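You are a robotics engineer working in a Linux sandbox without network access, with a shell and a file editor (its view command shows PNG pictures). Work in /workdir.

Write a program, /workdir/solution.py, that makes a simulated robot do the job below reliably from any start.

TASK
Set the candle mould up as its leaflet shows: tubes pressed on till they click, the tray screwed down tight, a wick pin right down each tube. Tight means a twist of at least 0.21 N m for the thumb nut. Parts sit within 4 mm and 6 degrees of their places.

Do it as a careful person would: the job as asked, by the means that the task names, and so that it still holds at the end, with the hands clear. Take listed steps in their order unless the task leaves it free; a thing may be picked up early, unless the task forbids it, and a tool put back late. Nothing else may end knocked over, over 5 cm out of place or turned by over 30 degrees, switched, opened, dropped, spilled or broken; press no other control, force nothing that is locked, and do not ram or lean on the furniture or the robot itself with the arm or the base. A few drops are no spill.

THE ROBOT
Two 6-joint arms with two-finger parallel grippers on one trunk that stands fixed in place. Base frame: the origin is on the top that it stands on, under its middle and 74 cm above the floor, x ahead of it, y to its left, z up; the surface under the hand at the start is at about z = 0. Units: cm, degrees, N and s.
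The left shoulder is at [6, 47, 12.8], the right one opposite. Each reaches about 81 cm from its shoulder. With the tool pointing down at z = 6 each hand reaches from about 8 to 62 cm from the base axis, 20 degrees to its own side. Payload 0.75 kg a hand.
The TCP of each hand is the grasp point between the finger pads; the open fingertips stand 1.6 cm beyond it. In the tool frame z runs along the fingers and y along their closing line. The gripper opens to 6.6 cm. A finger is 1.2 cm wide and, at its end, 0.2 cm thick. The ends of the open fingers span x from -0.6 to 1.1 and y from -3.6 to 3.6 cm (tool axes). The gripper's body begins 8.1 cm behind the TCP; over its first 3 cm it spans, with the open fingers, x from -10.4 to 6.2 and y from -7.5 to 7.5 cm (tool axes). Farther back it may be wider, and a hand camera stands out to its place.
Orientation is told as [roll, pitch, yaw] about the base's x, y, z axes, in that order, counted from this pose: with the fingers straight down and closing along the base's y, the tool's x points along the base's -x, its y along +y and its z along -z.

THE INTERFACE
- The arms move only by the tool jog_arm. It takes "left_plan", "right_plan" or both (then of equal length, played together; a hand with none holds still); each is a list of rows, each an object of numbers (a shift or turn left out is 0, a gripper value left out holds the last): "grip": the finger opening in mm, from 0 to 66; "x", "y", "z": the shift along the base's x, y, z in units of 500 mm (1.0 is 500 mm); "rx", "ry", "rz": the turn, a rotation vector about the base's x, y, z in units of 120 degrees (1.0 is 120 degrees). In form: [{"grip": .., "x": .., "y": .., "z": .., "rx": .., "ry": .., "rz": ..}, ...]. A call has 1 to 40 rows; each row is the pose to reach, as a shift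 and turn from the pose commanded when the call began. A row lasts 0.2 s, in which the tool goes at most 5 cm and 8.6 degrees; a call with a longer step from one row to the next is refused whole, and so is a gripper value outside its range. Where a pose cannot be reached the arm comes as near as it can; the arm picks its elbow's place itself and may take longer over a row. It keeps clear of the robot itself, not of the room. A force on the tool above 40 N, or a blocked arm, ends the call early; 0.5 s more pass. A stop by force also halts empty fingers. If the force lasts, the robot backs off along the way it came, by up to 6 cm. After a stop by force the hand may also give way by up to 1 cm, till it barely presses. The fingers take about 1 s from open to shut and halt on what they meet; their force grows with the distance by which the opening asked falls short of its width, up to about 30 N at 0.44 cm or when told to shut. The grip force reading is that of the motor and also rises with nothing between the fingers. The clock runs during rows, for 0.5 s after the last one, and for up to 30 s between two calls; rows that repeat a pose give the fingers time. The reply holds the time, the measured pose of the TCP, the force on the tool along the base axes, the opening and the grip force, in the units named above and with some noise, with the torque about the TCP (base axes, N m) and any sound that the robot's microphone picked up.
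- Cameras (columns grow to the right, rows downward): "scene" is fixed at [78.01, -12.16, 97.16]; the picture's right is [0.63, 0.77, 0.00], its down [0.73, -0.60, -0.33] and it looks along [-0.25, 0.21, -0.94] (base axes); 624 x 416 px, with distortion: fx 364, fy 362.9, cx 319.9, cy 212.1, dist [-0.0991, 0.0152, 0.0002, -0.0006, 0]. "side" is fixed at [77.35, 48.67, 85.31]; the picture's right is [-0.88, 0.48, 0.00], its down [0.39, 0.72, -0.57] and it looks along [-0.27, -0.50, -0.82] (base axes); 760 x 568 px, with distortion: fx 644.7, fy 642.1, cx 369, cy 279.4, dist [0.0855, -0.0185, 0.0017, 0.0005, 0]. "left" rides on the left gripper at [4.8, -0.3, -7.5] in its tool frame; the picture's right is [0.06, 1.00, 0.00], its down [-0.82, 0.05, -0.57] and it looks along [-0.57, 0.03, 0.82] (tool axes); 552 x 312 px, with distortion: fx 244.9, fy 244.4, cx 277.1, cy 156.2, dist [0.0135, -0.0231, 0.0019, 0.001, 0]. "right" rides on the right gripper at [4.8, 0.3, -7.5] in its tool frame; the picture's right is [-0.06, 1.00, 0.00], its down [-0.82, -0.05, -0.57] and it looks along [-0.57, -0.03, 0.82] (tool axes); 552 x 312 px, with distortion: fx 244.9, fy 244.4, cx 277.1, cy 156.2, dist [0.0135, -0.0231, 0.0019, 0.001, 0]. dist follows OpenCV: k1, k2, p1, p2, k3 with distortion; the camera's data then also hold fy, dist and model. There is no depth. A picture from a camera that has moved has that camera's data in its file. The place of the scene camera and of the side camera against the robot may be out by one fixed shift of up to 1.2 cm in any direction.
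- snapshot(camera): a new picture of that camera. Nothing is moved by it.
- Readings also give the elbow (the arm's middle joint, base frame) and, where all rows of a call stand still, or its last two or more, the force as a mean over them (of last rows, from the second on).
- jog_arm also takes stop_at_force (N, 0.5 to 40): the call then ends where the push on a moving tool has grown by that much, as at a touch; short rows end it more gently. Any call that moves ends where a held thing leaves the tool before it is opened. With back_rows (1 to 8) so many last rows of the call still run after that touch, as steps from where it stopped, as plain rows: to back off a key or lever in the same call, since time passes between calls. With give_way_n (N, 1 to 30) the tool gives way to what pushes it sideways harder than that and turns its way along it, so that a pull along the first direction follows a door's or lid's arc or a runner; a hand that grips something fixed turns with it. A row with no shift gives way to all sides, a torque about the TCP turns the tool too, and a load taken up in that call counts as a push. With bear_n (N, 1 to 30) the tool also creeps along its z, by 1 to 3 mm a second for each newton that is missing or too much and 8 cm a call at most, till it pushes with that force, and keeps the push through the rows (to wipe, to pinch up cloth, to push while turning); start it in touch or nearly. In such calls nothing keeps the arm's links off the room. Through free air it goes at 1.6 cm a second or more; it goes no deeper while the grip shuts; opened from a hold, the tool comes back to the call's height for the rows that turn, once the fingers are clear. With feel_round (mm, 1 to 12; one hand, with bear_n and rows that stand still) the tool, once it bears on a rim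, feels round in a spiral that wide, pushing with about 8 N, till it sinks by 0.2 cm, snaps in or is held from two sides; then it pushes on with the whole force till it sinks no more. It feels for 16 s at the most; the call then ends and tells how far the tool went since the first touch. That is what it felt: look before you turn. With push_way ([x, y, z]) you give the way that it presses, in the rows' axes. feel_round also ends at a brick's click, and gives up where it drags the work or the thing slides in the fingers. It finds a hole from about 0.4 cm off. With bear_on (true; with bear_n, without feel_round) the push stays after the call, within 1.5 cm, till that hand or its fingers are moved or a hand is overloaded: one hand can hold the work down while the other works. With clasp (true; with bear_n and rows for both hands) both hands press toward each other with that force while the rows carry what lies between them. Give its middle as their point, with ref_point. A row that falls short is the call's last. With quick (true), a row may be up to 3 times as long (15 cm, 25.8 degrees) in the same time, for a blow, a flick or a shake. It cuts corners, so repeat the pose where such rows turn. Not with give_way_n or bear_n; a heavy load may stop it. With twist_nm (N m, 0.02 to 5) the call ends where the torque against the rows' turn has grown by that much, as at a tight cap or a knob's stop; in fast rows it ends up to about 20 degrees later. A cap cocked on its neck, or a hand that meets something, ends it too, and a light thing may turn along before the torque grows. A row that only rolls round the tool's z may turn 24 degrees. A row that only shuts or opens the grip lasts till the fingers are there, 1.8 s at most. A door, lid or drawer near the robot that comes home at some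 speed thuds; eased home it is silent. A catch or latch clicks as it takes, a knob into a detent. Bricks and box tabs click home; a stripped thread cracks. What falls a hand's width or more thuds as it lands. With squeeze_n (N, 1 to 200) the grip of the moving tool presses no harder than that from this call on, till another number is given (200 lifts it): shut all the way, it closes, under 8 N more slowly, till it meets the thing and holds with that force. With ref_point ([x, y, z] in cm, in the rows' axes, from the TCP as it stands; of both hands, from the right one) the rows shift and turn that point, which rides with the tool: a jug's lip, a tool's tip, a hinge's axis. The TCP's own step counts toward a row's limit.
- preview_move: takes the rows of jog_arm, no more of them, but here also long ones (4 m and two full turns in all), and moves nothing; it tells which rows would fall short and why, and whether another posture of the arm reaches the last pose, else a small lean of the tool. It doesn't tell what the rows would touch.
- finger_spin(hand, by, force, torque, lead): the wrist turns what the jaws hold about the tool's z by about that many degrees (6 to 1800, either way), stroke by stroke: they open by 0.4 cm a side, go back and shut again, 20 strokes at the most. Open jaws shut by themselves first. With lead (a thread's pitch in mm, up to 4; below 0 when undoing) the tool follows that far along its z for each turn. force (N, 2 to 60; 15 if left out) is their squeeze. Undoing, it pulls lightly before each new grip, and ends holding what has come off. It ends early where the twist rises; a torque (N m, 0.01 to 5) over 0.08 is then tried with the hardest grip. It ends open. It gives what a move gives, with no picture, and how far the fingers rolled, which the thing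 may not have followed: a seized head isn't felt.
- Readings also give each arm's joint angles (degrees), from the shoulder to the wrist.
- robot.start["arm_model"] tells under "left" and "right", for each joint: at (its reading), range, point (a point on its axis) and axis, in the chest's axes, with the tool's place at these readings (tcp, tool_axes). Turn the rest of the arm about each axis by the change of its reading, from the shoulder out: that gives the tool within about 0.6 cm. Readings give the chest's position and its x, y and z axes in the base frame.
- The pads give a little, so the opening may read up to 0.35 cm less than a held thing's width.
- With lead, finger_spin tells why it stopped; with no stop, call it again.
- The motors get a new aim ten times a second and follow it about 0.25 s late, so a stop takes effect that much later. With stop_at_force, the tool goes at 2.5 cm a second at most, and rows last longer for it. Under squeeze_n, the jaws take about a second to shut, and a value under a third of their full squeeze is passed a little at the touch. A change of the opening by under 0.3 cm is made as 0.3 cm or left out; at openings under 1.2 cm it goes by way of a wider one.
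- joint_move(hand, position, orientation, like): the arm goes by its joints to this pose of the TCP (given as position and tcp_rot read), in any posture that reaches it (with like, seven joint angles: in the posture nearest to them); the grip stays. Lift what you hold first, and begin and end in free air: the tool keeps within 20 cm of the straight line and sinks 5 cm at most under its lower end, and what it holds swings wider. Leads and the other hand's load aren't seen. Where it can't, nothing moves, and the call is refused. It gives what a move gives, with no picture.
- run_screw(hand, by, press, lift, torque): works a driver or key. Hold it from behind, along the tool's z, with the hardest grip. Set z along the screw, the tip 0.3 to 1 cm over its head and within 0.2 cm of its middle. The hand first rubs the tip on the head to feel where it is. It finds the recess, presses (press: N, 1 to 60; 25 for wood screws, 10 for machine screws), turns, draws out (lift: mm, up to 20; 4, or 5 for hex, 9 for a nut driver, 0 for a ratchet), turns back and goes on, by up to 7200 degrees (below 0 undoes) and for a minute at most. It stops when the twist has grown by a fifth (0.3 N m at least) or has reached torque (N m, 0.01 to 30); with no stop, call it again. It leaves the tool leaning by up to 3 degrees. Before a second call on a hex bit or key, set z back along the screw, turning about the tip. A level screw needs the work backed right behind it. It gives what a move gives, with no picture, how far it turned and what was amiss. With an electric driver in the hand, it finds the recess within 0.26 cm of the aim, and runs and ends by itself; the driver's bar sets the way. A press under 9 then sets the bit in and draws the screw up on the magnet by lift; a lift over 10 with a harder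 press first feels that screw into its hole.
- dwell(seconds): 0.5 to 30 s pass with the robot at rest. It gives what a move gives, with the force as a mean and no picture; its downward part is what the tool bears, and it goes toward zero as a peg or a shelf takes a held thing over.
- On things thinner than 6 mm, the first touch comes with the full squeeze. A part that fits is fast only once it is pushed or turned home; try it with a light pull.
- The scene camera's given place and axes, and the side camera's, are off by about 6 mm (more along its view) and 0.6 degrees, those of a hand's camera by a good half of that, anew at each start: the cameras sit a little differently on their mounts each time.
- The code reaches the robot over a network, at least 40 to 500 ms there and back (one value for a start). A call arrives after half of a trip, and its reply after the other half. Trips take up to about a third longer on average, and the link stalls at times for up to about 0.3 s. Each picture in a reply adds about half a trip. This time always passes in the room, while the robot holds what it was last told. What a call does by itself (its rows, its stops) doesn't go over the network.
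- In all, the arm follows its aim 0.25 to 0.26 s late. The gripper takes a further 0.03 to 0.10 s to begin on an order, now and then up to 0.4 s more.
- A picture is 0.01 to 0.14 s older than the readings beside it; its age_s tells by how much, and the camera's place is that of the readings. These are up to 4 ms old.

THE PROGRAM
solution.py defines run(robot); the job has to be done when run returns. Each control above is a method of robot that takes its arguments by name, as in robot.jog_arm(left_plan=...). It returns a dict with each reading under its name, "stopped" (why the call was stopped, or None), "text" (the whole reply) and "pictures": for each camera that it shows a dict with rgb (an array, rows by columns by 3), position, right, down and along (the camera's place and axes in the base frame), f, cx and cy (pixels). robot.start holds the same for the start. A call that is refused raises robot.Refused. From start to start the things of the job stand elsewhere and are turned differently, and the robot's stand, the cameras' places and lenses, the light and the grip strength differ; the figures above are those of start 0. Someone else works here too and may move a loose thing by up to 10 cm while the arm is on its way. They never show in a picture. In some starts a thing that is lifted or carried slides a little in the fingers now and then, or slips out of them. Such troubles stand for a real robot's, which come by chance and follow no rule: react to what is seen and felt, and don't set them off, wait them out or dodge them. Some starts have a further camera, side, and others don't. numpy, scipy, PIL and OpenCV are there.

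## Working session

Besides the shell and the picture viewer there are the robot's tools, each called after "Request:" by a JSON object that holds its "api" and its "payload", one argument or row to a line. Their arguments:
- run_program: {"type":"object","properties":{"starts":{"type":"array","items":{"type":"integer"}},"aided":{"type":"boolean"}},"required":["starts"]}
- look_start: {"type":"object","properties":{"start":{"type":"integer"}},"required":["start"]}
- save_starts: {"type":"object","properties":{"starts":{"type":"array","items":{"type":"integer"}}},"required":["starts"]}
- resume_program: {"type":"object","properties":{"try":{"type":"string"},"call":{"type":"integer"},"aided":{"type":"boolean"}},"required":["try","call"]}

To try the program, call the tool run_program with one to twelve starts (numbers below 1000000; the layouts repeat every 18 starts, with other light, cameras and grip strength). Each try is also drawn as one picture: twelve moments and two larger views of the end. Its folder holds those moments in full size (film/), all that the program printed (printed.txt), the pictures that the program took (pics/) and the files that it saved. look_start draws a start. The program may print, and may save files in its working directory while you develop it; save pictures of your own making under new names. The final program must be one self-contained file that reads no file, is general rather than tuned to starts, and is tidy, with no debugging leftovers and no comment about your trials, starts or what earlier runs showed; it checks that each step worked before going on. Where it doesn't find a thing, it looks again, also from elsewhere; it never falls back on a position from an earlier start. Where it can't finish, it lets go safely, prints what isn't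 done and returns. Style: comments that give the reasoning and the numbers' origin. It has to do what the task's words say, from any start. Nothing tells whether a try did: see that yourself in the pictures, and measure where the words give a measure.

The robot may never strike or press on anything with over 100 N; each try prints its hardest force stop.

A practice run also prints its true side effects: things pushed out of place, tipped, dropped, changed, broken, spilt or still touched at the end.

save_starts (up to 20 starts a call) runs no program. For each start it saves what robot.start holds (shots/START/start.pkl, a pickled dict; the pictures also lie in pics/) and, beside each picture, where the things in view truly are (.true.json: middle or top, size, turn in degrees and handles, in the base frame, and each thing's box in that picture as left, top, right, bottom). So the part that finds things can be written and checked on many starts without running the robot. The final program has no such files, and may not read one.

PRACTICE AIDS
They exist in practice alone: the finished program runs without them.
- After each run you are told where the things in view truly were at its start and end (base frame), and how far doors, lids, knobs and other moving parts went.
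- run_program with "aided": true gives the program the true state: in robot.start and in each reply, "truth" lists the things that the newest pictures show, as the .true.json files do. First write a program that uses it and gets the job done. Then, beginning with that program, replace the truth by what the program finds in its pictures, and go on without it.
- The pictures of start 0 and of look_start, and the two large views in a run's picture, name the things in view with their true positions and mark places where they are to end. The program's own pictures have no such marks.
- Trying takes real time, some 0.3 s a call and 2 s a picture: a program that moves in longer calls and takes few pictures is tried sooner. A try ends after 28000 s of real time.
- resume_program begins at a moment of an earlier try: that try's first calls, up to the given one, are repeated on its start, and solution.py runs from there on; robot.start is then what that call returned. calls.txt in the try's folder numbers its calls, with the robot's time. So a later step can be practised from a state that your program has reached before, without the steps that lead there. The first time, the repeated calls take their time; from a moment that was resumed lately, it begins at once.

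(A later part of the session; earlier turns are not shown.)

```bash
cd /workdir; cat src/d_*.py
```

```text
# ---------------------------------------------------------------------------------------------
# An arm has three sets of joint angles: where it is told to go (aim), what it reads (q), and
# where it truly is. Friction and sag part the first two, the filter's unknowns the last two.
# ---------------------------------------------------------------------------------------------
STICTION = np.array([0.13, 0.5, 0.42, 0.2, 0.25, 0.25])  # degrees that a joint stops short
BINDING = np.array([0.0, 0.07, 0.0, 0.0, 0.0, 0.0])  # and so much more for each N m of load
SOFTNESS = np.array([0.0, 0.135, 0.115, 0.5, 0.3, 0.0])  # degrees that it sags for a N m
GIVE = np.array([0.6, 0.17, 0.14, 1.6, 0.75, 1.6])  # degrees that it yields to a N m of pressing
SCATTER = np.array([0.04, 0.2, 0.1, 0.09, 0.09, 0.09])  # degrees by which a short move errs
SLACK = np.array([0.1, 0.12, 0.15, 0.2, 0.22, 0.2])  # degrees of error that vary with posture


def read_pose(reply, side):
    roll, pitch, yaw = reply[side + "_tcp_rot"]
    return pose(rot_z(yaw) @ rot_y(pitch) @ rot_x(roll) @ DOWN, reply[side + "_position"])


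class Arm:
    def __init__(self, belief, side, start):
        self.belief, self.side = belief, side
        self.load, self.width = None, 0.0  # what it holds, and how wide that is between the pads
        self.origin = None  # where it took that from
        self.exit = None  # while it is among things, the way by which it can leave
        self.told, self._kin = (Kinematics(start["arm_model"][side], start["chest position"]) for _ in "ab")
        # The unknowns: where the shoulder is (cm), each joint's zero, and its slack (degrees).
        self.state = np.zeros(15)
        self.span = belief.enrol(self, np.r_[0.7, 0.7, 0.3, 0.6, 0.6, 0.6, 2, 2.2, 2.2, SLACK])
        self.q = self.told.joints(read_pose(start, side))
        self.aim, self.lost = self.q.copy(), True
        self.short = np.zeros((2, 6))  # how much more lead each joint has needed lately, either way
        self._pose, self.sighted = None, False
        self.fingers = Thing(belief, "fingers", fingers_shape())
        self.fingers.put(self.pose, doubt(0.02, 0.1), self)
        self.read(start)

    def read(self, reply):
        """Take a new reading. Joints and pose are both rounded, to 0.1 degrees and 0.1 mm;
        together they tell more. The farther the joints went, the more of their slack is new."""
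        self.opening, self.squeeze = reply[self.side + "_opening"], reply[self.side + "_gripper_force"]
        self.force = np.array(reply[self.side + "_contact_force"])
        self.torque = np.array(reply[self.side + "_ft_torque"])
        q, m = np.array(reply[self.side + "_joint angles"])[REAL_JOINTS], read_pose(reply, self.side)
        rough, trust = self.told.forward(q), np.repeat((7, 1 / DEG), 3)
        rows = trust[:, None] * twists(pose(place=-m[:3, 3])) @ self.told.joint_twists(q) * DEG
        off = trust * np.r_[m[:3, 3] - rough[:3, 3], turn_vector(m[:3, :3] @ rough[:3, :3].T)]
        q = q + np.linalg.solve(rows.T @ rows + np.eye(6), rows.T @ off)
        keep = np.exp(-np.abs(q - self.q) / 25 - np.abs(q - self.q).max() / 100)
        slack, cov = slice(self.span.stop - 6, self.span.stop), self.belief.cov
        cov[slack] *= keep[:, None]
        cov[:, slack] *= keep
        cov[slack, slack] += np.diag((1 - keep ** 2) * SLACK ** 2)
        self.q, self.state = q, np.r_[self.state[:9], self.state[9:] * keep]

    @property
    def kin(self):
        self._kin.shoulder = self.told.shoulder + self.state[:3]
        return self._kin

    @property
    def error(self):
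        return self.state[3:9] + self.state[9:]

    @property
    def true(self):
        return self.q + self.error

    @property
    def pose(self):
        if self._pose is None or self._pose[0] is not self.q or self._pose[1] is not self.state:
            self._pose = self.q, self.state, self.kin.forward(self.true)
        return self._pose[2]

    def correct(self, delta):
        self.state = self.state + delta

    def since(self, state):
        return self.state - state

    def jacobian(self):
        j, joints = np.zeros((6, len(self.belief.cov))), self.kin.joint_twists(self.true) * DEG
        j[:, self.span] = np.hstack([np.eye(6, 3), joints, joints])
        return j

    def weight(self, q):
        """Gravity's torque on each joint in N m, with the links as three point masses (kg)."""
        tool, elbow, wrist, _ = self.told.links(q)
        masses = ((0.9, (self.told.shoulder + 2 * elbow) / 3, 2), (0.8, (elbow + 2 * wrist) / 3, 3),
                  (0.9, apply(tool, (0, 0, -12)), 6))
        columns, total = self.told.joint_twists(q), np.zeros(6)
        for mass, at, n in masses:
            total[:n] -= 0.098 * mass * (columns[2] + np.cross(columns[3:].T, at)[:, 2])[:n]
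        return total

    def stiction(self, q):
        return STICTION + BINDING * np.abs(self.weight(q))

    def lead(self, q, way):
        """The aim that brings the joints to rest at q when they come that way."""
        return q + way * self.stiction(q) - SOFTNESS * self.weight(q)

    def leeway(self, true):
        return self.told.leeway(true - self.error)

    def reach(self, m, leeway=3):
        """The true joints for a pose of the tool, or None if it is out of reach."""
        q = self.kin.joints(m)
        return q if q is not None and self.leeway(q) >= leeway else None

    def strain(self, q):
        """What a posture costs. With the elbow nearly straight, the robot reads forces that
        aren't there and stops."""
        return max(0, (55 - q[2]) / 12) ** 2 + max(0, (20 - self.leeway(q)) / 8) ** 2

    def parts(self, opening=None, load=True):
        """The hand and what it holds, as balls in the tool's frame."""
        balls = hand_balls(self.opening if opening is None else opening)
        return np.vstack([balls, carried(self.load, self.load.state)]) if load and self.load else balls

    def balls(self, true, parts):
        tool, elbow, wrist, _ = self.kin.links(true)
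        t = np.linspace(0, 1, 7)[:-1, None]
        links = np.vstack([self.kin.shoulder + t[2:] * (elbow - self.kin.shoulder), elbow + t * (wrist - elbow)])
        return np.c_[np.vstack([links, apply(tool, parts[:, :3])]), np.r_[np.full(LINKS, 4.2), parts[:, 3]]]


LINKS = 10  # balls along the upper arm and forearm
TRUNK = 12.0  # the robot keeps its arms so far from its own axis


def carried(thing, grip):
    balls = thing.shape.balls()
    return np.c_[apply(grip, balls[:, :3]), balls[:, 3]]


def between(balls, others):
    return (cdist(balls[:, :3], others[:, :3]) - others[:, 3]).min(1) - balls[:, 3]


class Trouble(Exception):
    """A step didn't work as planned; the caller looks again and tries anew."""


class Rig:
    """The robot with its cameras, and the things on the table."""

    def __init__(self, robot):
        start = robot.start
        self.robot, self.belief, self.things = robot, Belief(), []
        self.random, self.clicks = np.random.default_rng(0), 0
        self.arms = {side: Arm(self.belief, side, start) for side in ("left", "right")}
        self.cameras, self.samples = {}, {}
        for name, picture in start["pictures"].items():  # the doubts are those that are told
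            if name in self.arms:
                mount = inverse(read_pose(start, name)) @ given_pose(picture)
                self.cameras[name] = Frame(self.belief, mount, doubt((0.25, 0.25, 0.4), 0.4), self.arms[name])
            else:
                self.cameras[name] = Frame(self.belief, given_pose(picture), doubt((0.8, 0.8, 1.2), 0.6))

    def add(self, name, shape, kind=None):
        self.things.append(Thing(self.belief, name, shape, kind))
        return self.things[-1]

    def other(self, arm):
        return self.arms["left" if arm.side == "right" else "right"]

    def call(self, name, **arguments):
        try:
            reply = getattr(self.robot, name)(**arguments)
        except self.robot.Refused as refusal:
            raise Trouble("the robot refused a move: %s" % refusal) from refusal
        for arm in self.arms.values():
            arm.read(reply)
        self.clicks += any(sound in str(reply.get("heard")) for sound in ("snap", "click"))
        return reply

    # -- looking --------------------------------------------------------------------------------

    def view(self, name, picture=None):
        picture = picture or self.robot.snapshot(camera=name)["pictures"][name]
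        own, view = self.arms.get(name), View(picture, self.cameras[name])
        if own and not own.sighted and own.opening > OPEN - 0.05:
            # The open fingers show how the camera sits on its hand, to 0.3 mm.
            own.sighted = (fit(self.belief, view, [own.fingers], least=0.7)[own.fingers] or 0) >= 0.7
        self.samples[name] = view if not own or own.opening > OPEN - 0.05 else self.samples[name]
        view.hiders = [(thing, inverse(thing.pose)) for thing in self.things if thing.found]
        for arm in self.arms.values():
            if arm is own:
                for corners in finger_outlines(arm.opening):
                    hull = cv2.convexHull(view.project(apply(arm.pose, corners)).astype(np.int32))
                    cv2.fillPoly(view.covered, [hull], 1)
                view.covered = cv2.dilate(view.covered, np.ones((9, 9), np.uint8))
            else:
                balls = arm.balls(arm.true, arm.parts(load=False))
                view.balls = np.vstack([view.balls, balls * (1, 1, 1, 1.3)])
        return view

    def vantages(self, arm, points, distances, slopes, avoid=None, dislike=lambda sight: 0):
        """Postures from which the arm's camera sees these points, the best one first. `avoid`
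        holds balls where the other arm is yet to go, `dislike` prices a line of sight."""
        mount, other, target = self.cameras[arm.side].state, self.other(arm), points.mean(0)
        options = []  # the picture is free between the fingers and, 17 degrees up, beyond their tips
        for far, slope, azimuth, roll, up in itertools.product(
                distances, slopes, range(0, 360, 20), range(0, 360, 45), (0, 17)):
            axes = leaning(azimuth, 90 - slope, roll)
            q = arm.reach(pose(axes @ rot_x(-up), target - far * axes[:, 2]) @ inverse(mount), 8)
            if q is not None:
                options.append((arm.strain(q) + far / 8 + dislike(axes[:, 2]) + norm(q - arm.true) / 300, q))
        probe, rated = copy.copy(self.samples[arm.side]), []
        probe.hiders = [(thing, inverse(thing.pose)) for thing in self.things if thing.found]
        probe.balls = other.balls(other.true, other.parts(load=False)) * (1, 1, 1, 1.3)
        for cost, q in sorted(options, key=lambda option: option[0]):
            if len(rated) >= 4 and cost > rated[3][0]:
                break
            balls = arm.balls(q, arm.parts(OPEN))
            if self.gaps(arm, balls).min() > 3 and (avoid is None or between(balls, avoid).min() > 4.5):
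                probe.pose = arm.kin.forward(q) @ mount
                rated.append((cost + 10 * (1 - probe.shows(points).mean()), q))
                rated.sort(key=lambda option: option[0])
        return [q for _, q in rated[:4]]

    # -- keeping clear --------------------------------------------------------------------------

    def gaps(self, arm, balls, but=(), alone=False, soft=()):
        """From each ball to the table, the trunk, the things and, unless `alone`, the other arm. The
        `soft` things roll or slide aside, and may be nudged by 0.7 cm."""
        flat = balls.reshape(-1, 4)
        gap = np.minimum(flat[:, 2], np.hypot(flat[:, 0], flat[:, 1]) - TRUNK) - flat[:, 3]
        for thing in self.things:
            if thing.found and thing not in but and thing is not arm.load:
                m = thing.pose
                near = np.linalg.norm(flat[:, :3] - apply(m, thing.middle), axis=1) - flat[:, 3] < thing.radius + 4
                if near.any():
                    off = thing.shape.distance(apply(inverse(m), flat[near, :3])) - flat[near, 3]
                    gap[near] = np.minimum(gap[near], np.maximum(off, 0.07 + off / 10) if thing in soft else off)
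        if not alone:
            other = self.other(arm)
            gap = np.minimum(gap, between(flat, other.balls(other.true, other.parts(load=False))) - 1.5)
        return gap.reshape(balls.shape[:-1])

    def clearance(self, arm, path, parts=None, **options):
        parts = arm.parts() if parts is None else parts
        return self.gaps(arm, np.array([arm.balls(q, parts) for q in path]), **options).min(1)

    def route(self, arm, goal, but=()):
        """Corners of a clear path in joint space. It keeps 3 cm off everything, which covers
        the joints' lag, except near its ends; it tries the direct way, then higher ones."""
        start = arm.true
        ends = self.clearance(arm, [start, goal], but=but)
        places = [arm.balls(q, arm.parts())[:, :3] for q in (start, goal)]

        def clear(a, b):
            path = np.linspace(a, b, int(np.abs((b - a) * (1, 1, 0.8, 0.4, 0.4, 0.3)).max() / 1.5) + 2)
            balls = np.array([arm.balls(q, arm.parts()) for q in path])
            off = [np.linalg.norm(balls[..., :3] - p, axis=2).max(1) for p in places]
            need = np.minimum(3, np.minimum(ends[0] + off[0] / 6, ends[1] + off[1] / 6) - 0.6)
            return (self.gaps(arm, balls, but).min(1) >= need).all()

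        def raised(q, by, wild):
            m = arm.kin.forward(q)
            back = unit((arm.kin.shoulder - m[:3, 3]) * (1, 1, 0))
            for pull in (0, 0.4, 0.8):
                above = arm.reach(shifted(m, by * (UP + pull * back)), 0)
                if above is not None:
                    break
            else:
                above = q - (0, by, 0, 0, 0, 0)
            above = above + wild * self.random.standard_normal(6) * (1, 1, 1, 2, 2, 2)
            return above if arm.leeway(above) >= 0 else q

        options = [(a, b, 0) for a in (0, 5, 12, 22) for b in (0, 5, 12, 22)]
        options.sort(key=sum)
        options += [(*self.random.uniform(3, 35, 2), wild) for wild in np.linspace(2, 25, 80)]
        for up, down, wild in options:
            corners = [start, raised(start, up, wild), raised(goal, down, wild), goal]
            if all(clear(corners[k], corners[k + 1]) for k in (1, 0, 2)):
                return corners
        raise Trouble("no clear way for the %s arm" % arm.side)

    # -- moving ---------------------------------------------------------------------------------

    def play(self, arm, aims, grip=None, **options):
        """Send aims as rows, cut finely enough for the limits on a row and on a call."""
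        rows, last = [], arm.aim
        for aim in aims:
            for n in itertools.count(int(np.abs(aim - last).max() / 7) + 1):
                steps = np.linspace(last, aim, n + 1)
                poses = [arm.told.forward(q) for q in steps]
                if (np.max([apart(a, b) for a, b in zip(poses, poses[1:])], 0) < (4, 8)).all():
                    break
            rows, last = rows + list(steps[1:]), aim
        while True:
            base, plan = arm.told.forward(arm.aim), []
            for aim in rows[:40]:
                m = arm.told.forward(aim)
                row = np.r_[(m[:3, 3] - base[:3, 3]) / 50, turn_vector(m[:3, :3] @ base[:3, :3].T) / DEG / 120]
                if plan and max(norm(row[:3]), norm(row[3:])) > 1:
                    break
                plan.append(dict(zip(("x", "y", "z", "rx", "ry", "rz"), row.tolist())))
                if grip is not None:
                    plan[-1]["grip"] = float(np.clip(10 * grip, 0, 66))
            reply = self.call("jog_arm", **{arm.side + "_plan": plan}, **options)
            arm.aim, rows = rows[len(plan) - 1], rows[len(plan):]
            if reply["stopped"] or "bear_n" in options or "give_way_n" in options:
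                arm.aim, arm.lost = arm.q.copy(), True
            for holder in self.arms.values():
                if holder.load and (holder.opening < holder.width - min(0.5, holder.width / 2)
                                    or holder is arm and "left the tool" in str(reply["stopped"])):
                    thing, holder.load = holder.load, None
                    thing.lose()
                    raise Trouble("the %s slipped out of the fingers" % thing.name)
            if reply["stopped"] or not rows:
                return reply

    def regain(self, arm):
        """After a stop the robot's own aim is unknown; joint_move names it outright."""
        if arm.lost:
            aim = arm.lead(arm.q, 0)
            m = arm.told.forward(aim)
            try:
                self.call("joint_move", hand=arm.side, position=m[:3, 3].tolist(),
                          orientation=Rotation.from_matrix(m[:3, :3] @ DOWN).as_euler("xyz", True).tolist(),
                          like=np.insert(aim, 2, 0).tolist())
                arm.aim, arm.lost = aim, False
            except Trouble:
                pass

    def follow(self, arm, path, relax=True, **options):
        """Go along true joint angles, with the aim leading each joint by its friction. At the
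        end the lead is taken back, or the joints would creep on by a millimetre a second."""
        aims, last, way = [], arm.q, np.zeros(6)
        for true in path:
            q = true - arm.error
            way = np.where(np.abs(q - last) > 0.02, np.sign(q - last), way)
            if np.abs(q - last).max() > 8:
                aims.append(arm.lead(last + (q - last) / 50, way))
            aims.append(arm.lead(q, way))
            last = q
        return self.play(arm, aims + [aims[-1]] * 2 + [arm.lead(last, 0)] * relax, **options)

    def travel(self, arm, goal, but=(), grip=None):
        """Go to true joint angles through free air. Friction alone can stop a call, so a stop
        ends it only if it comes twice at the same place."""
        stops = []
        while True:
            corners = self.route(arm, goal, but)
            if arm.lost and self.clearance(arm, corners[:1], but=but)[0] > 1.5:
                self.regain(arm)
            path = [b for a, b in zip(corners, corners[1:]) if np.abs(b - a).max() > 0.01]
            if not path or not self.follow(arm, path, grip=grip)["stopped"]:
                return
            stops.append(arm.pose)
            if len(stops) > 3 or any(apart(m, arm.pose)[0] < 3 for m in stops[:-1]):
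                raise Trouble("the %s arm was stopped on its way" % arm.side)

    def glide(self, arm, goal, step=1.5, **options):
        """Go straight to a true pose, by `step` cm a row. With the elbow nearly straight,
        friction alone can stop it; then it tries again."""
        for _ in range(3):
            far, angle = apart(arm.pose, goal)
            n = int(max(far, angle / 4) / step) + 1
            path = [arm.reach(blend(arm.pose, goal, (k + 1) / n), -2) for k in range(n)]
            if any(q is None for q in path):
                raise Trouble("out of the %s arm's reach" % arm.side)
            if not self.follow(arm, path, **options)["stopped"]:
                return
            if arm.q[2] > 40:
                break
        raise Trouble("the %s hand met something" % arm.side)

    def settle(self, arm, goal, within, at=None, weights=(1, 1, 1, 3, 3, 3), tries=5):
        """Close in on a true pose by the readings. The miss is taken at the point `at`, with
        weights on its shifts and turns (cm a radian). Every joint that moves adds its own
        scatter, so only those are moved that gain more than that. Tells the miss that is left."""
        weigh = np.diag(weights) @ twists(pose(place=-(goal[:3, 3] if at is None else at)))
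        for left in range(tries, -1, -1):
            target = arm.reach(goal, -2)
            if target is None:
                raise Trouble("out of the %s arm's reach" % arm.side)
            columns = weigh @ arm.kin.joint_twists(arm.true) * DEG
            miss = columns @ (target - arm.true)
            if norm(miss) < within or not left:
                return norm(miss)
            best, noise = (np.inf,), np.linalg.norm(columns, axis=0) * SCATTER
            for chosen in list(itertools.product((0, 1), repeat=6))[1:]:
                some = columns * chosen
                step = np.linalg.solve(some.T @ some + np.eye(6) * 0.02 ** 2, some.T @ miss)
                best = min(best, (norm(some @ step - miss) ** 2 + norm(noise * chosen) ** 2, list(step)))
            way, q = np.sign(best[1]), arm.q + best[1]
            aim = arm.lead(q, way) + way * arm.short[(way > 0) * 1, range(6)]
            if self.play(arm, [aim] * 3 + [arm.lead(q, 0)])["stopped"]:
                raise Trouble("the %s hand met something" % arm.side)
            arm.short[(way > 0) * 1, range(6)] += 0.4 * (way * (q - arm.q)).clip(-0.4, 0.4)

    def sink(self, arm, point, depth):
        """Lower a point by a short way, as straight as can be. Near the shoulder's own height, that
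        joint does it alone, while friction holds the others exactly where they are."""
        way = (twists(pose(place=-point)) @ arm.kin.joint_twists(arm.true))[:3, 1] * DEG
        if norm(way[:2]) > 0.06 * abs(way[2]):
            return self.glide(arm, shifted(arm.pose, -depth * UP), step=0.4)
        steps = np.linspace(0, depth, int(abs(depth) / 0.3) + 2)[1:]
        if self.follow(arm, [arm.true - np.eye(6)[1] * d / way[2] for d in steps])["stopped"]:
            raise Trouble("the %s hand met something" % arm.side)

    def press(self, arm, point, pushes, travel):
        """Push straight down at a point of the tool with these forces in turn, till there is a
        click or it has sunk by `travel`. Left to itself, the soft wrist would give way sideways
        and tip the work over; so each joint is told its share, and what still strays is led back."""
        goal, clicks, extra = arm.pose, self.clicks, np.zeros(6)
        for push in [*pushes, 0]:
            sunk = apply(goal, point)[2] - apply(arm.pose, point)[2]
            push *= self.clicks == clicks and sunk < travel and not arm.lost
            q = arm.kin.joints(shifted(goal, -sunk * UP)) - arm.error
            share = -push / 100 * (twists(pose(place=-apply(arm.pose, point))) @ arm.kin.joint_twists(arm.true))[2]
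            extra = (extra + 0.6 * (q - arm.q)) * (push > 0)
            self.play(arm, [arm.lead(q, (share / 2).clip(-1, 1)) + GIVE * share + extra] * 4)
            if not push:
                return

    def grip(self, arm, opening):
        return self.play(arm, [arm.aim], grip=opening)
```

```bash
cd /workdir; cat src/e_*.py src/f_*.py
```

```text
# ---------------------------------------------------------------------------------------------
# Finding things: every way of lying is tried at every place, in all pictures at once; the best
# guesses are then fitted, and one is believed only if the pictures have most of its edges.
# ---------------------------------------------------------------------------------------------
TABLE = (14, 78, -64, 64)  # x and y from, to: what the two arms can reach in front of them


def ground(rig, thing, places, margin=0.0):
    """The height of what a thing would rest on at these places; NaN under the leaflet."""
    height = np.zeros(len(places))
    for under in rig.things:
        if under.found and under is not thing and under.shape.boxes and not isinstance(under.parent, Arm):
            x, y, z = apply(inverse(under.pose), places).T
            corner = under.shape.boxes[0][1]
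            if under.name == "leaflet":  # its flap reaches 20 cm back
                height[(np.abs(x) < corner[0] + 1) & (0 < y) & (np.hypot(y, z) < 21)] = np.nan
            elif not thing.shape.boxes:
                over = (np.abs(x) < corner[0] - margin) & (np.abs(y) < corner[1] - margin)
                height = np.maximum(height, over * (under.place[2] + corner[2]))
    return height


def rest(rig, thing):
    """A loose thing touches the ground somewhere, which tells its distance better than its size."""
    points = apply(thing.pose, thing.shape.points)
    gaps = points[:, 2] - ground(rig, thing, points * (1, 1, 0), 0.3)
    gaps = np.where(gaps > -0.5, gaps, points[:, 2])  # beside a board, not in it
    if gaps.min() < 0.5 and not thing.shape.boxes and not thing.parent:
        rig.belief.learn(thing.shifts(points[gaps.argmin()])[2:], [-gaps.min()], [0.06])


def sweep(rig, views, thing, poses, region, step):
    """Scores and poses of the best places. Over a tile a thing's outline keeps its looks."""
    side, paint, guesses = 12 if len(views) > 1 else 20, thing.shape.paint, []
    tile = grid(np.arange(0, side, step), np.arange(0, side, step), [0])
    for x, y in itertools.product(*(np.arange(a, b - 1, side) + side / 2 for a, b in (region[:2], region[2:]))):
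        offsets = tile - tile.mean(0)
        offsets[:, 2] = ground(rig, thing, offsets + (x, y, 0))
        offsets = offsets[np.isfinite(offsets[:, 2])]
        scores = np.zeros((len(poses), len(offsets)))
        for view in views:
            middle = apply(poses[0], thing.middle) + (x, y, 0)
            depth, at = (middle - view.eye) @ view.pose[:3, 2], view.project(middle + offsets)
            if depth < 8 or not ((at > -20) & (at < view.size + 20)).all(1).any():
                continue
            moves = (at - view.project(middle)).astype(np.float32)[:, None]
            blur = min((1.2, 2.5, 5), key=lambda b: abs(b - 0.7 * step * view.focal[0] / depth))
            for score, m in zip(scores, poses):
                trace = Trace(view, thing, shifted(m, (x, y, 0)))
                if trace.weight > 3:
                    pick = np.searchsorted(np.cumsum(trace.weights), (np.arange(48) + 0.5) / 48 * trace.weight)
                    score += view.nearness(paint, blur, view.way(trace.normals[pick]),
                                           trace.uv[pick].astype(np.float32) + moves).mean(1)
                    for sign, spots in zip((0.8, -0.8), trace.spots()):
                        at = view.project(spots[::len(spots) // 24 + 1]).astype(np.float32) + moves
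                        score += sign * view.painted(paint, at).sum(1) / max(1, at.shape[1])
        for k in np.argsort(-scores, axis=None)[:100]:
            which, where = divmod(k, len(offsets))
            guesses.append((scores[which, where], shifted(poses[which], offsets[where] + (x, y, 0))))
    kept = []
    for score, m in sorted(guesses, key=lambda g: -g[0])[:600]:  # of near guesses, two unlike ones
        close = [other for _, other in kept if norm(other[:3, 3] - m[:3, 3]) < 0.7 * thing.radius + 0.8]
        if len(close) < 2 and all(apart(m, other) > (1.2, 0) or apart(m, other)[1] > 20 for other in close):
            kept.append((score, m))
    return [m for score, m in kept if score > 0.3 * kept[0][0]]


def backing(views, thing):
    """How well the views bear a thing out where it is thought to be, 0 to 1."""
    traces = [t for view in views for t in gather(view, [thing])[0]]
    weights = np.sqrt([t.weight for t in traces])
    return weights @ [t.support() * (0.4 + 0.6 * t.colour()) for t in traces] / (weights.sum() + 1)


def overlap(a, b):
    """How deep thing a lies in thing b. A tube may stand round a peg."""
    points = np.vstack([a.shape.spots, a.middle])
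    return -b.shape.distance(apply(inverse(b.pose) @ a.pose, points)).min()


def ways_of_lying(thing):
    """Groups of poses over the origin, the doubt about such a guess, and the search's step."""
    def round_about(yaws, tilt=0, x=0.0, z=0.0):
        return [pose(rot_z(yaw)) @ pose(rot_y(tilt), (x, 0, z)) for yaw in yaws]

    if thing.name == "leaflet":  # it leans back, toward the robot
        return ([[m @ pose(rot_x(-LEAFLET_LEAN)) for m in round_about(range(54, 127, 3))]],
                doubt((5, 5, 0.01), (1.5, 0.01, 3)), 0.8)
    if thing.name == "tube":  # on its side or on end
        return ([round_about(range(0, 180, 6), 90, z=TUBE_RADIUS[thing.kind]), round_about([0], z=TUBE_LENGTH / 2)],
                doubt((5, 5, 0.2), (3, 3, 5)), 0.5)
    if thing.name == "nut":  # flat; leaning on a board's edge, or on its rim
        return ([round_about([0], z=NUT_HEIGHT / 2),
                 [m for tilt, z in ((22, 1.1), (45, 1.5), (90, 1.5)) for m in round_about(range(0, 360, 30), tilt, z=z)]],
                doubt((5, 5, 0.3), 8), 0.4)
    if thing.name == "pin":  # on its tip and its head, or still in its block
        return ([round_about(range(0, 360, 4), 87, -PIN_LENGTH / 2, 0.15), round_about([0])],
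                doubt((5, 5, 0.2), (3, 3, 4)), 0.4)
    yaws = range(0, 360 if thing.name == "pin board" else 180, 6 if "board" in thing.name else 4)
    if thing.name == "foot" and thing.pose[:3, 3].any():  # its seats keep their ends
        yaws = np.arange(-88, 90, 4) + heading(thing.pose[:, 0])
    return [round_about(yaws)], doubt((5, 5, 0.005), (0.01, 0.01, 3)), 0.6


def find(rig, views, wanted, region, least):
    """Look for these things, which are of one name, and put down those that show."""
    for view in views:
        view.hiders = [(thing, None) for thing in rig.things if thing.found and not thing.parent in wanted]
        gather(view, [])
    views = sorted(views, key=lambda view: view.eye[2] / view.focal[0])
    bare, saved, tried = [view.leftovers() for view in views], rig.belief.save(), []

    def try_at(thing, m):
        thing.put(m, ways_of_lying(thing)[1])
        for view in views:
            fit(rig.belief, view, [thing], least=0.35, within=0.4)
        rest(rig, thing)

    for thing in {thing.kind: thing for thing in wanted}.values():
        groups, _, step = ways_of_lying(thing)
        for poses in groups:
            for m in sweep(rig, bare, thing, poses, region, step)[:3 + (len(wanted) if len(poses) > 1 else 0)]:
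                try_at(thing, m)
                tried.append((backing(views, thing), thing.kind, thing.pose))
                rig.belief.restore(saved)
                thing.found = False
    # A slim tube's outline fits the bright part of a stout one, but not the other way round.
    for support, kind, m in sorted(tried, key=lambda t: -t[0] * (1.2 if t[1] == "stout" else 1)):
        for thing in [t for t in wanted if t.kind == kind and not t.found and support > least][:1]:
            thing.put(m, ways_of_lying(thing)[1])
            thing.found = not any(max(overlap(thing, other), overlap(other, thing)) > 0.5 for other in rig.things
                                  if other.found and thing not in (other, other.parent))
            if thing.found:
                try_at(thing, m)
    return tried


# ---------------------------------------------------------------------------------------------
# Keeping track of the things of the job.
# ---------------------------------------------------------------------------------------------
PARKED = np.array([-10.0, -25, 90, 0, 80, 0])  # joints: folded back, out of all cameras' way


def square(middle, half):
    return middle[0] - half, middle[0] + half, middle[1] - half, middle[1] + half


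class Bench(Rig):
    def __init__(self, robot):
        super().__init__(robot)
        self.leaflet, self.foot, self.tray = (self.add(*part) for part in (
            ("leaflet", leaflet_shape()), ("foot", foot_shape()), ("tray", tray_shape())))
        self.tube_board = self.add("tube board", tube_board_shape())
        self.pin_board = self.add("pin board", pin_board_shape())
        # One more than there are of each kind, so that a mistaken one doesn't crowd out a true one.
        self.tubes = [self.add("tube", tube_shape(kind), kind) for kind in ("slim", "stout") * 3]
        self.nuts = [self.add("nut", nut_shape()) for _ in range(3)]
        self.pins = [self.add("pin", pin_shape()) for _ in range(4)]
        self.fixed = [name for name in self.cameras if name not in self.arms]
        self.surveyed = False

    def landmarks(self):
        """Large things that rest on the table; the arms are corrected by them."""
        return [thing for thing in (self.foot, self.tray, self.tube_board, self.pin_board)
                if thing.found and thing.parent not in self.arms.values()]

    def look(self, name, *things, least=0.3):
        """Take a picture; fit the landmarks to it, and then these things one by one."""
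        view = self.view(name)
        view.verdict = fit(self.belief, view, [t for t in self.landmarks() if t not in things])
        for thing in things:
            view.verdict.update(fit(self.belief, view, [thing], least))
        return view

    def review(self, name):
        """Look, and seek anew the landmarks that aren't where they were."""
        view = self.look(name)
        for thing, support in view.verdict.items():
            if support is not None and support < 0.3 and not thing.parent and Trace(view, thing).weight > 30:
                self.seek_nearby(thing, [view])
        return view

    def seek_nearby(self, thing, views):
        """Someone may have moved it by 10 cm. If it doesn't show, it is left where it was."""
        saved, thing.found = self.belief.save(), False
        views = views + [self.look(name) for name in self.fixed if views[0].camera is not self.cameras[name]]
        find(self, views, [thing], square(thing.place, 12), 0.4)
        if thing.found:
            return True
        self.belief.restore(saved)
        thing.found = True
        return False

    def park(self, *arms):
        for arm in arms or self.arms.values():
            if np.abs(arm.true - PARKED).max() > 5:
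                self.travel(arm, PARKED, grip=None if arm.load else OPEN)

    def go(self, arm, goal, **options):
        """Travel, with the other arm parked first if it is in the way."""
        other = self.other(arm)
        if goal is None:
            raise Trouble("out of the %s arm's reach" % arm.side)
        try:
            if between(arm.balls(goal, arm.parts()), other.balls(other.true, other.parts())).min() > 6:
                return self.travel(arm, goal, **options)
        except Trouble:
            pass
        self.park(other)
        self.travel(arm, goal, **options)

    def overlook(self, point, distances=(32, 38), slopes=(90, 75, 60, 45), arm=None):
        """Bring a hand camera over a point, and tell what it sees; None if neither gets there."""
        points = point + grid((-10, 0, 10), (-10, 0, 10), [0])
        for arm in [arm] if arm else sorted(self.arms.values(), key=lambda a: norm(a.kin.shoulder - point)):
            if not arm.load:
                for q in self.vantages(arm, points, distances, slopes, dislike=lambda sight: 3 + 3 * sight[2])[:2]:
                    try:
                        self.go(arm, q, grip=OPEN)
                        return self.review(arm.side)
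                    except Trouble:
                        pass

    def hunt(self, pool, near, enough):
        """Look over the table, outward from `near`, for things of one name till `enough` gives a
        result. What was known of the loose ones in sight is dropped: they roll, or someone moves them."""
        wide = [self.review(name) for name in self.fixed]
        spots = [p for p in near * (1, 1, 0) + grid(np.arange(-4, 5) * 18, np.arange(-7, 8) * 18, [2])
                 if TABLE[0] < p[0] < TABLE[1] and TABLE[2] < p[1] < TABLE[3]]
        for thing in pool:
            thing.found = thing.found and (thing.parent is not None or np.abs(thing.place - near)[:2].max() > 15)
        for spot in sorted(spots, key=lambda p: norm(p - near)):
            view = self.overlook(spot)
            if view:
                find(self, [view] + wide, [thing for thing in pool if not thing.found], square(spot, 18), 0.33)
                result = enough()
                if result:
                    return result
        raise Trouble("no %s is to be seen where a hand can take it" % pool[0].name)

    def survey(self):
        """Find the large things from above before anything moves, then let each hand's camera
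        see the foot from two sides, which shows how its joints read wrong."""
        start = [self.view(name, picture) for name, picture in self.robot.start["pictures"].items()]
        wide = [view for view in start if view.camera is self.cameras["scene"]]
        large = [self.leaflet, self.foot, self.tube_board, self.pin_board, self.tray]
        for second in (False, True):
            for thing in large:
                if not thing.found:
                    find(self, wide, [thing], TABLE, 0.35)
            for arm in self.arms.values():
                self.regain(arm)
            self.park()
            wide = [self.look(name) for name in self.fixed]
        for thing in large[1:]:
            if not thing.found:
                self.hunt([thing], self.foot.place if self.foot.found else np.array([45.0, 0, 0]), lambda: thing.found)
        for pin, hole in zip(self.pins, PIN_HOLES):
            pin.put(self.pin_board.pose @ pose(None, (*hole, BOARD_TOP)), doubt(0.05, 1), self.pin_board)
        for arm in self.arms.values():
            for distances, slopes in (((36,), (90, 75, 60)), ((24,), (50, 35))):
                self.overlook(self.foot.place + 2 * UP, distances, slopes, arm)
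            self.park(arm)
        self.surveyed = True
```

```bash
cd /workdir; cat src/g_*.py src/h_*.py
```

```text
# ---------------------------------------------------------------------------------------------
# Choosing how to take a thing: the grip has to suit both where it lies and where it is to go.
# ---------------------------------------------------------------------------------------------
PAD_MIDDLE = 0.3  # the pads' middle along the tool's x
HOVER = 7.0  # from this far off the hand takes a last look
SPINS = [pose(rot_z(a)) for a in range(0, 360, 15)]
FLIP = pose(rot_x(180))
# How far a thing is lifted off its place, and from how far over its goal it is lowered.
RISES = {"tube": (6, 4), "tray": (4, 6.5), "nut": (4, 4), "pin": (10.5, 10.5)}
DETOUR = 6  # what it costs to set a thing down and take it anew

# `pose` is the tool in the held thing's frame; `tip` is how the thing tips as the pads close on it.
Grip = collections.namedtuple("Grip", "cost pose width tip", defaults=[np.eye(4)])
Stance = collections.namedtuple("Stance", "cost pose way")  # the tool there; its way to and fro
Plan = collections.namedtuple("Plan", "cost arm thing grip take give goal")


class Place:
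    """Where a thing is to go: a pose in the frame of a base, or else on the table."""

    def __init__(self, base, at, kind=None):
        self.base, self.at, self.kind = base, at, kind
        self.thing, self.fast = None, False  # what is in it, and whether that is clicked or tight

    @property
    def pose(self):
        return self.base.pose @ self.at if self.base else self.at


def grip_at(point, tilt, roll, depth, azimuth=0):
    """The tool in a thing's frame, with this point of it between the pads, `depth` beyond the TCP."""
    return pose(leaning(azimuth, tilt, roll), point) @ pose(None, (-PAD_MIDDLE, 0, -depth))


def low_grip(x, y, floor, tilt, roll, azimuth=0):
    """A grip whose fingertips stay 3 mm above the height `floor`, on which the thing rests."""
    return grip_at((x, y, floor + 0.3 + 0.7 * math.cos(tilt * DEG) + 0.55 * math.sin(tilt * DEG)),
                   tilt, roll, 0.9, azimuth)


def width(thing):
    return 2 * {"tube": TUBE_RADIUS.get(thing.kind), "nut": NUT_RADIUS, "pin": PIN_HEAD_RADIUS,
                "tray": TRAY_WIDTH / 2}[thing.name]


def grips(thing, poor):
    """The ways to hold it. A grip's tilt is the one that it will have on the mould."""
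    leans, across = list(itertools.product((0, 10, 20, 30, 40, 50, 60, 70), (0, 180))), width(thing)
    if thing.name == "tube":  # pressing is the harder for the wrist, the more it is tilted
        places = [(z, 1.15) for z in (3.7, 2.5, 0.5, -1.5)] + [(3.7, 0.5)] if poor else [(2.5, 0.5), (0.5, 0.5)]
        return [Grip((tilt / 60) ** 2 + abs(2.5 - z) / 3 + (roll == 0) / 2, grip_at((0, 0, z), tilt, roll, depth), across)
                for tilt in range(25, 76 + 10 * poor, 10) for roll in (0, 180) for z, depth in places]
    if thing.name == "tray":  # across both walls, or by one; it is light enough to be held at an end
        holds = [(x, y, 0) for x in ((6, 9) if poor else (0, 3, 7)) for y in (0, -2.62, 2.62)]
        holds += [(10, y, 90 * way) for y in ((-1.4, 1.4) if poor else (0,)) for way in (-1, 1)]
        square = [Grip((tilt / 50) ** 2 + (x / 4) ** 2 + (y != 0 or azimuth != 0) / 2,
                       low_grip(-x, y, TRAY_FLOOR, tilt + 5 * poor, roll, azimuth), TRAY_WALL if y or azimuth else across)
                  for tilt, roll in leans for x, y, azimuth in holds]
        # At the end of its reach the hand has to lean away from a side wall, and so tips the tray up.
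        return square + [Grip((tilt / 50) ** 2 + (x / 4) ** 2 + tip / 5, low_grip(-x, y, 0.35, tilt, roll), TRAY_WALL,
                              pose(None, (0, y, 0)) @ pose(rot_x(-tip * np.sign(y)), (0, 0, 0)) @ pose(None, (0, -y, 0)))
                         for tilt, roll in leans * poor for x in (7, 8.8) for y in (-2.62, 2.62) for tip in (12, 22)]
    if thing.name == "nut":
        return [Grip((tilt / 30) ** 2, low_grip(0, 0, -NUT_HEIGHT / 2, tilt, roll), across) for tilt, roll in leans]
    # The own camera sees a pin's tip past its head, and within the picture, only at some tilts.
    # A pin that lies has to be taken with the very fingertips, or they would meet the table.
    holds = [(0.5, 1.3), (0.5, 1.45), (1.0, 1.35)] if poor else [(1.0, 0.9)]
    return [Grip((tilt / 60) ** 2 + 1.5 * (tilt in (20, 30) if roll else tilt > 10),
                 grip_at((0, 0, PIN_LENGTH - below), tilt, roll, depth), across)
            for tilt, roll in leans + [(80, 180)] * poor for below, depth in holds]


def likenesses(thing, m, flips=False):
    """The poses in which the thing looks just as it does in this one."""
    if thing.name == "tray":
        return [m, m @ SPINS[12]]
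    if abs(m[2, 2]) < 0.99:  # let one of them have the hand straight above
        m = m @ pose(rot_z(heading(-m[2, :2])))
    return [m @ flip @ spin for flip in (np.eye(4), FLIP)[:1 + (flips and thing.name != "pin")] for spin in SPINS]


class Planner(Bench):
    def __init__(self, robot):
        super().__init__(robot)
        self.tried = []  # tool poses that the present step has been after; a third try is made otherwise

    def crowding(self, arm, poses, parts, but):
        """What it costs to be so near to things. The farther a part of the arm is from the
        fingertips, the more room it needs."""
        joints = [arm.reach(m, 0) for m in poses]
        if any(q is None for q in joints):
            return np.inf
        balls = np.array([arm.balls(q, parts) for q in joints])
        need = 0.25 + 0.1 * np.linalg.norm(balls[0, :, :3] - poses[0][:3, 3], axis=1)
        soft = [thing for thing in self.tubes + self.nuts if thing.parent is None]
        gaps = self.gaps(arm, balls, but, alone=True, soft=soft)
        tight = (2 - gaps / need).clip(0) ** 2
        return np.inf if gaps.min() < 0 else tight.max() + 0.05 * tight.sum() / len(poses)

    def stance(self, arm, poses, opening, rise, bound=np.inf, but=()):
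        """The cheapest of these tool poses from which the hand can also go up by `rise`."""
        options, parts, best = [], hand_balls(min(OPEN, opening)), Stance(bound, None, None)
        for m in poses:
            q = arm.reach(m) if m[2, 2] < 0.1 and abs(m[2, 1]) < 0.75 else None
            above = None if q is None else arm.reach(shifted(m, rise * UP))
            if above is not None:
                tries = sum((np.array(apart(m, other)) < (2, 22)).all() for other in self.tried)
                cost = max(arm.strain(q), arm.strain(above)) + 4 * m[2, 1] ** 2 + 4 * max(0, tries - 1)
                options.append((cost, m))
        for cost, m in sorted(options, key=lambda option: option[0]):
            if cost < best.cost:
                cost += self.crowding(arm, [m], parts, but)
            for extra, way in enumerate((-m[:3, 2], unit(UP - m[:3, 2]), UP)):
                if cost + extra / 3 < best.cost:
                    path = [shifted(m, way * d) for d in (1.5, 3, 5, HOVER)]
                    total = cost + extra / 3 + self.crowding(arm, path, parts, but)
                    best = Stance(total, m, way) if total < best.cost else best
        return best

    def extend(self, plans, m, giving, bound=np.inf, every=False):
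        """Add to each plan a stance for taking or giving its thing in pose m. Tells the plans that
        cost less than `bound`, the cheapest first; unless `every`, only that one counts."""
        longer, thing = [], plans[0].thing if plans else None
        poses = plans and likenesses(thing, m, flips=not giving)
        for plan in plans:
            if plan.cost < bound:
                tool = plan.grip.pose if giving else plan.grip.tip @ plan.grip.pose
                stance = self.stance(plan.arm, [m @ tool for m in poses], plan.grip.width + 1.6 - 0.6 * giving,
                                     RISES[thing.name][giving], bound - plan.cost, [thing] * (not np.allclose(m, thing.pose)))
                if stance.pose is not None:
                    longer.append(plan._replace(cost=plan.cost + stance.cost, **{"give" if giving else "take": stance}))
                    bound = bound if every else longer[-1].cost
        return sorted(longer, key=lambda plan: plan.cost)

    def endings(self, blanks, goals):
        """The ways to give a thing at the goals. Those far from the thing's side of the table
        come first: a filled place is in the hand's way."""
        thing = blanks[0].thing
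        shoulder = min((arm.kin.shoulder for arm in self.arms.values()), key=lambda s: norm(s - thing.place))
        order = sorted(goals, key=lambda goal: -norm(goal.pose[:3, 3] - shoulder))
        plans = [plan._replace(cost=plan.cost + 9 * skipped * (thing.name != "nut"), goal=goal)
                 for skipped, goal in enumerate(order) if goal.kind == thing.kind
                 for plan in self.extend(blanks, goal.pose, True, every=True)]
        return sorted(plans, key=lambda plan: plan.cost)

    def spots(self, thing):
        """Poses for a small thing on bare wood, 4 cm clear of all else and of the edge."""
        places = grid(np.arange(26, 67, 5), np.arange(-50, 51, 5), [0])
        room = np.min([other.shape.distance(apply(inverse(other.pose), places + UP)) for other in self.things
                       if other.found and other is not thing], 0)
        view = self.samples["scene"]
        rings = view.project(places[:, None] + grid((-4, -2, 0, 2, 4), (-4, -2, 0, 2, 4), [0]))
        bare = (view.painted("wood", rings) > 0.4).mean(1) > 0.9
        places = places[bare & (room > 4 + 4 * (thing.name == "pin")) & (ground(self, self.nuts[0], places) == 0)]
        m = {"tube": pose(None, TUBE_LENGTH / 2 * UP), "nut": pose(None, NUT_HEIGHT / 2 * UP),
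             "pin": pose(rot_y(90), (-PIN_LENGTH / 2, 0, 1.3))}.get(thing.name)  # the fingers need room under a pin
        return [] if m is None else [pose(rot_z(self.random.uniform(0, 360)), place) @ m
                                     for place in self.random.permutation(places)]

    def choose(self, pool, goals, poor=False):
        """The best plan for any loose thing of the pool, or None. Its goal is one of the given
        ones, or else a place on the table from which the thing is to be taken anew."""
        kinds = [goal.kind for goal in goals]
        blanks = {thing: [Plan(grip.cost, arm, thing, grip, None, None, None) for arm in self.arms.values()
                          for grip in grips(thing, False) + grips(thing, True) * poor]
                  for thing in pool if thing.found and thing.parent in (None, self.pin_board) and thing.kind in kinds}
        endings = {thing: self.endings(plans, goals) for thing, plans in blanks.items()}
        best = Plan(np.inf, *[None] * 6)
        for thing, plans in endings.items():
            best = (self.extend(plans, thing.pose, False, best.cost) or [best])[0]
        for thing, plans in endings.items():
            spare = best.cost - DETOUR - (plans[0].cost if plans else np.inf)
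            beginnings = self.extend(blanks[thing], thing.pose, False, spare, every=True) if spare > 0 else []
            for spot in self.spots(thing) if beginnings else ():
                for first in self.extend(beginnings, spot, True, best.cost - DETOUR - plans[0].cost)[:1]:
                    for second in self.extend(plans, spot, False, best.cost - DETOUR - first.cost)[:1]:
                        best = first._replace(cost=first.cost + second.cost + DETOUR, goal=Place(None, spot))
        if not poor and (not best.arm or max(best.take.cost, best.give.cost) > 6):
            return self.choose(pool, goals, True)
        return best if best.arm else None


# ---------------------------------------------------------------------------------------------
# Taking a thing, and putting it into its place.
# ---------------------------------------------------------------------------------------------
class Handler(Planner):
    def inspect(self, arm, thing):
        """From close by: is it there, and is a tube of the kind that it seemed? Tells which."""
        view, m = self.review(arm.side), thing.pose
        kinds = [thing] + [t for t in self.tubes if thing in self.tubes and not t.found and t.kind != thing.kind][:1]
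        saved, results, parent = self.belief.save(), [], thing.parent
        for kind, again in itertools.product(kinds, (False, True)):
            thing.found = False
            view.hiders = [(t, None) for t in self.things if t.found]
            lying = kind is not thing and abs(m[2, 2]) < 0.7
            doubts = doubt((1, 1, 0.25), (4, 4, 7)) if again else doubt((0.3, 0.3, 0.15), 3)
            kind.put(shifted(m, UP * (width(kind) - width(thing)) / 2 * lying),
                     np.minimum(doubts, ways_of_lying(kind)[1]), parent)
            fit(self.belief, view, [kind])
            support = Trace(view, kind).support()
            odds = backing([view], kind) + support - 0.15 * norm(kind.place - m[:3, 3]) - 0.2 * (kind is not thing)
            results.append((odds, support, kind, self.belief.save()))
            self.belief.restore(saved)
            kind.found = False
        _, support, kind, state = max(results, key=lambda result: result[0])
        if support < 0.45:
            thing.lose()
            return None
        self.belief.restore(state)
        kind.found = True
        rest(self, kind)
        return kind

    def take(self, plan):
        """Tells False if the thing isn't as the plan has it; nothing is touched then."""
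        arm, thing, way, grip = plan.arm, plan.thing, plan.take.way, plan.grip.tip @ plan.grip.pose
        thing.relabel(inverse(thing.pose) @ plan.take.pose @ inverse(grip))
        was = thing.pose
        self.tried.append(plan.take.pose)
        self.go(arm, arm.reach(shifted(plan.take.pose, HOVER * way), 0), grip=OPEN)
        if self.inspect(arm, thing) is not thing or (np.array(apart(was, thing.pose)) > (0.8, 8)).any():
            return False
        arm.exit, arm.width = way, plan.grip.width
        self.glide(arm, shifted(thing.pose @ grip, 3.5 * way), grip=min(OPEN, arm.width + 1.6))
        thing.loosen(np.minimum(doubt(0.15, 1.5), ways_of_lying(thing)[1]))
        if (self.look(arm.side, thing).verdict[thing] or 0) < 0.3:
            raise Trouble("the %s has moved" % thing.name)
        rest(self, thing)
        self.settle(arm, shifted(thing.pose @ grip, 3.5 * way), 0.3, tries=2)
        for back in (0.8, 0):
            self.glide(arm, shifted(thing.pose @ grip, back * way), step=0.8)
            self.settle(arm, shifted(thing.pose @ grip, back * way), 0.15, tries=2)
        self.grip(arm, 0)
        if not -min(0.45, arm.width / 2) < arm.opening - arm.width < 0.25:
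            raise Trouble("the fingers closed to %.1f cm on the %s" % (arm.opening, thing.name))
        # The pads centre it and square it up; along them it stays where it was.
        held, grip = inverse(arm.pose) @ thing.pose @ plan.grip.tip, plan.grip.pose
        at = apply(held, grip[:3, 3]) * (1, 0, 1)
        held[:3, :3] = swing(held[:3, :3] @ grip[:3, 1], (0, 1, 0)) @ held[:3, :3]
        held[:3, 3] += at - apply(held, grip[:3, 3])
        thing.put(arm.pose @ held, doubt((0.25, 0.08, 0.25), (1.5, 3, 1.5)), arm, arm.pose[:3, :3])
        arm.load, arm.origin = thing, was
        self.glide(arm, shifted(arm.pose, RISES[thing.name][0] * UP), step=0.8)  # off a peg, out of a hole
        arm.exit = None
        self.look_at_load(arm, [arm.side], 1)
        return True

    def fetch(self, pool, near, goals):
        """Get one of the pool's things into a hand, in a grip that suits one of the goals."""
        plan = None
        for _ in range(8):
            plan = plan and self.choose(pool, goals) or self.hunt(pool, near, lambda: self.choose(pool, goals))
            near = plan.thing.place
            if self.take(plan):
                if plan.goal.base:
                    return plan
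                self.put_down(plan.arm, plan.goal.pose)
        raise Trouble("no %s came into a hand" % pool[0].name)

    def look_at_load(self, arm, cameras, slid):
        """It may have slid along the pads or turned between them, by about `slid` times 3 mm.
        The own camera is so near that it sees the load well or not at all, but the fingers can hide
        a pin from it."""
        axes, thing = arm.pose[:3, :3], arm.load
        for scale in (slid, 4):
            thing.loosen(doubt((0.3, 0.03, 0.3), (0.7, 4, 0.7)) * scale, axes, arm.pose[:3, 3])
            seen = [self.look(name, thing, least=0.55 if name == arm.side else 0.35).verdict[thing] for name in cameras]
            seen = [support for support in seen if support is not None]
            if not seen or (min if scale == slid else max)(seen) > 0.45:  # at first, all have to agree
                return
        raise Trouble("the %s isn't in the fingers as it should be" % thing.name)

    def aligned(self, arm, target):
        """The tool's pose that puts its load there, turning a round one as little as can be."""
        m = arm.load.pose
        if arm.load is self.tray:
            m = min(likenesses(self.tray, target), key=lambda option: apart(option, m)[1])
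        else:
            m = pose(swing(m[:3, 2], target[:3, 2]) @ m[:3, :3], target[:3, 3])
        return m @ inverse(arm.load.state)

    def bring(self, arm, target):
        """Carry the load to above the target. Tells the stance in which it is to be let go."""
        thing, rise = arm.load, RISES[arm.load.name][1]
        poses = [m @ inverse(thing.state) for m in likenesses(thing, target)]
        give = self.stance(arm, poses, arm.width + 1, rise, but=[thing])
        if give.pose is None:
            raise Trouble("the %s can't be put in place as it is held" % thing.name)
        self.tried.append(give.pose)
        self.go(arm, arm.reach(shifted(give.pose, rise * UP), 0))
        return give

    def watch(self, arm, points, poses, across):
        """Have the other hand's camera look at these points, from clear of these poses of the
        tool and across the line of sight of the camera `across`. Tells the cameras to use."""
        other, sight = self.other(arm), unit((points.mean(0) - self.cameras[across].place) * (1, 1, 0))
        joints = [q for q in (arm.reach(m, 0) for m in poses) if q is not None]
        avoid = np.vstack([arm.balls(q, arm.parts(OPEN)) for q in joints + [arm.true]])
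        dislike = 1.5 if across == arm.side else 6
        for q in self.vantages(other, points, (17, 21, 26), (20, 35, 50), avoid, lambda s: dislike * (s @ sight) ** 2):
            try:
                self.travel(other, q, grip=OPEN)
                self.review(other.side)
                return [other.side, arm.side]
            except Trouble:
                if not arm.load:
                    raise
        self.park(other)
        return [arm.side] + self.fixed

    def line_up(self, arm, cameras, target, height, fit):
        """Look and correct till the load is `height` over the target. Tells the doubt about where
        its tips are."""
        for _ in range(5):
            goal = shifted(self.aligned(arm, target.pose), height * UP)
            at, weights = apply(goal @ arm.load.state, fit.tips).mean(0), (1, 1, 0.3, fit.lever, fit.lever, fit.span)
            if self.settle(arm, goal, fit.within, at, weights, tries=0) < fit.within:
                break
            if apart(arm.pose, goal)[0] > 0.6:
                self.glide(arm, goal, step=0.8)
            if self.settle(arm, goal, 0.7 * fit.within, at, weights) > 0.4:
                raise Trouble("something holds the %s back" % arm.load.name)
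            self.look_at_load(arm, cameras, 0.1)
        rows = [arm.load.shifts(tip, target.base)[:2] for tip in apply(arm.load.pose, fit.tips)]
        return math.sqrt(max(np.linalg.eigvalsh(r @ self.belief.cov @ r.T)[-1] for r in rows))

    def height(self, thing, target, fit):
        """How far its tips are above their places; infinite if they are beside them."""
        tips = apply(inverse(target.pose) @ thing.pose, fit.tips)
        aside = cdist(tips[:, :2], np.array(fit.tips)[:, :2]).min(1).max()
        return (tips - fit.tips)[:, 2].max() if aside < 0.45 else np.inf

    def enter(self, arm, target, fit, tries=5):
        """Carry the load over its place and start it into it. A camera tells little about the
        distance along its line of sight, so in doubt, or after a miss, it looks from another side."""
        thing, across, was = arm.load, arm.side, None
        for attempt in range(tries):
            if was is None:
                was, give = target.pose, self.bring(arm, target.pose)
            arm.exit, points = give.way, apply(target.pose, fit.mouth)
            cameras = self.watch(arm, points, [shifted(give.pose, d * give.way) for d in (0, HOVER)], across)
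            across = cameras[0]
            if apart(was, target.pose)[0] > 2:  # someone has moved the mould
                self.back_off(arm)
                was = None
                continue
            self.look_at_load(arm, cameras, 0.1 if attempt == 1 else 1)
            if self.line_up(arm, cameras, target, fit.entry + fit.gap, fit) > fit.within / 2 and not attempt:
                continue
            self.sink(arm, points.mean(0), fit.gap + fit.dip)
            self.look_at_load(arm, cameras, 0.4)
            if self.height(thing, target, fit) < fit.entry - fit.dip / 2:
                return cameras
            self.sink(arm, points.mean(0), -fit.gap - 0.3)
        raise Trouble("the %s doesn't go into its place" % thing.name)

    def back_off(self, arm):
        if arm.load and arm.exit is not None:
            arm.exit = None
            self.glide(arm, shifted(arm.pose, RISES[arm.load.name][1] * UP))

    def let_go(self, arm, parent=None):
        """Open the fingers just enough, and leave by the way that was planned."""
        thing, arm.load = arm.load, None
        if thing:
            thing.put(thing.pose, doubt(0.15, 2), parent)
        self.grip(arm, min(OPEN, arm.width + 1))
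        way, arm.exit = arm.exit, None
        away = [shifted(arm.pose, far * way) for far in np.arange(HOVER, 1, -1)]
        self.glide(arm, next((m for m in away if arm.reach(m, 0) is not None), away[-1]))

    def put_down(self, arm, spot):
        """Stand the load on the table. The arm is soft, so it may aim 1 mm too low."""
        arm.exit = self.bring(arm, spot).way
        with contextlib.suppress(Trouble):  # even if it isn't seen, it is best let go near the table
            self.look_at_load(arm, [arm.side], 1)
        for height in (0.7, -0.1):
            self.glide(arm, shifted(self.aligned(arm, spot), height * UP), step=0.6)
        self.let_go(arm)
```

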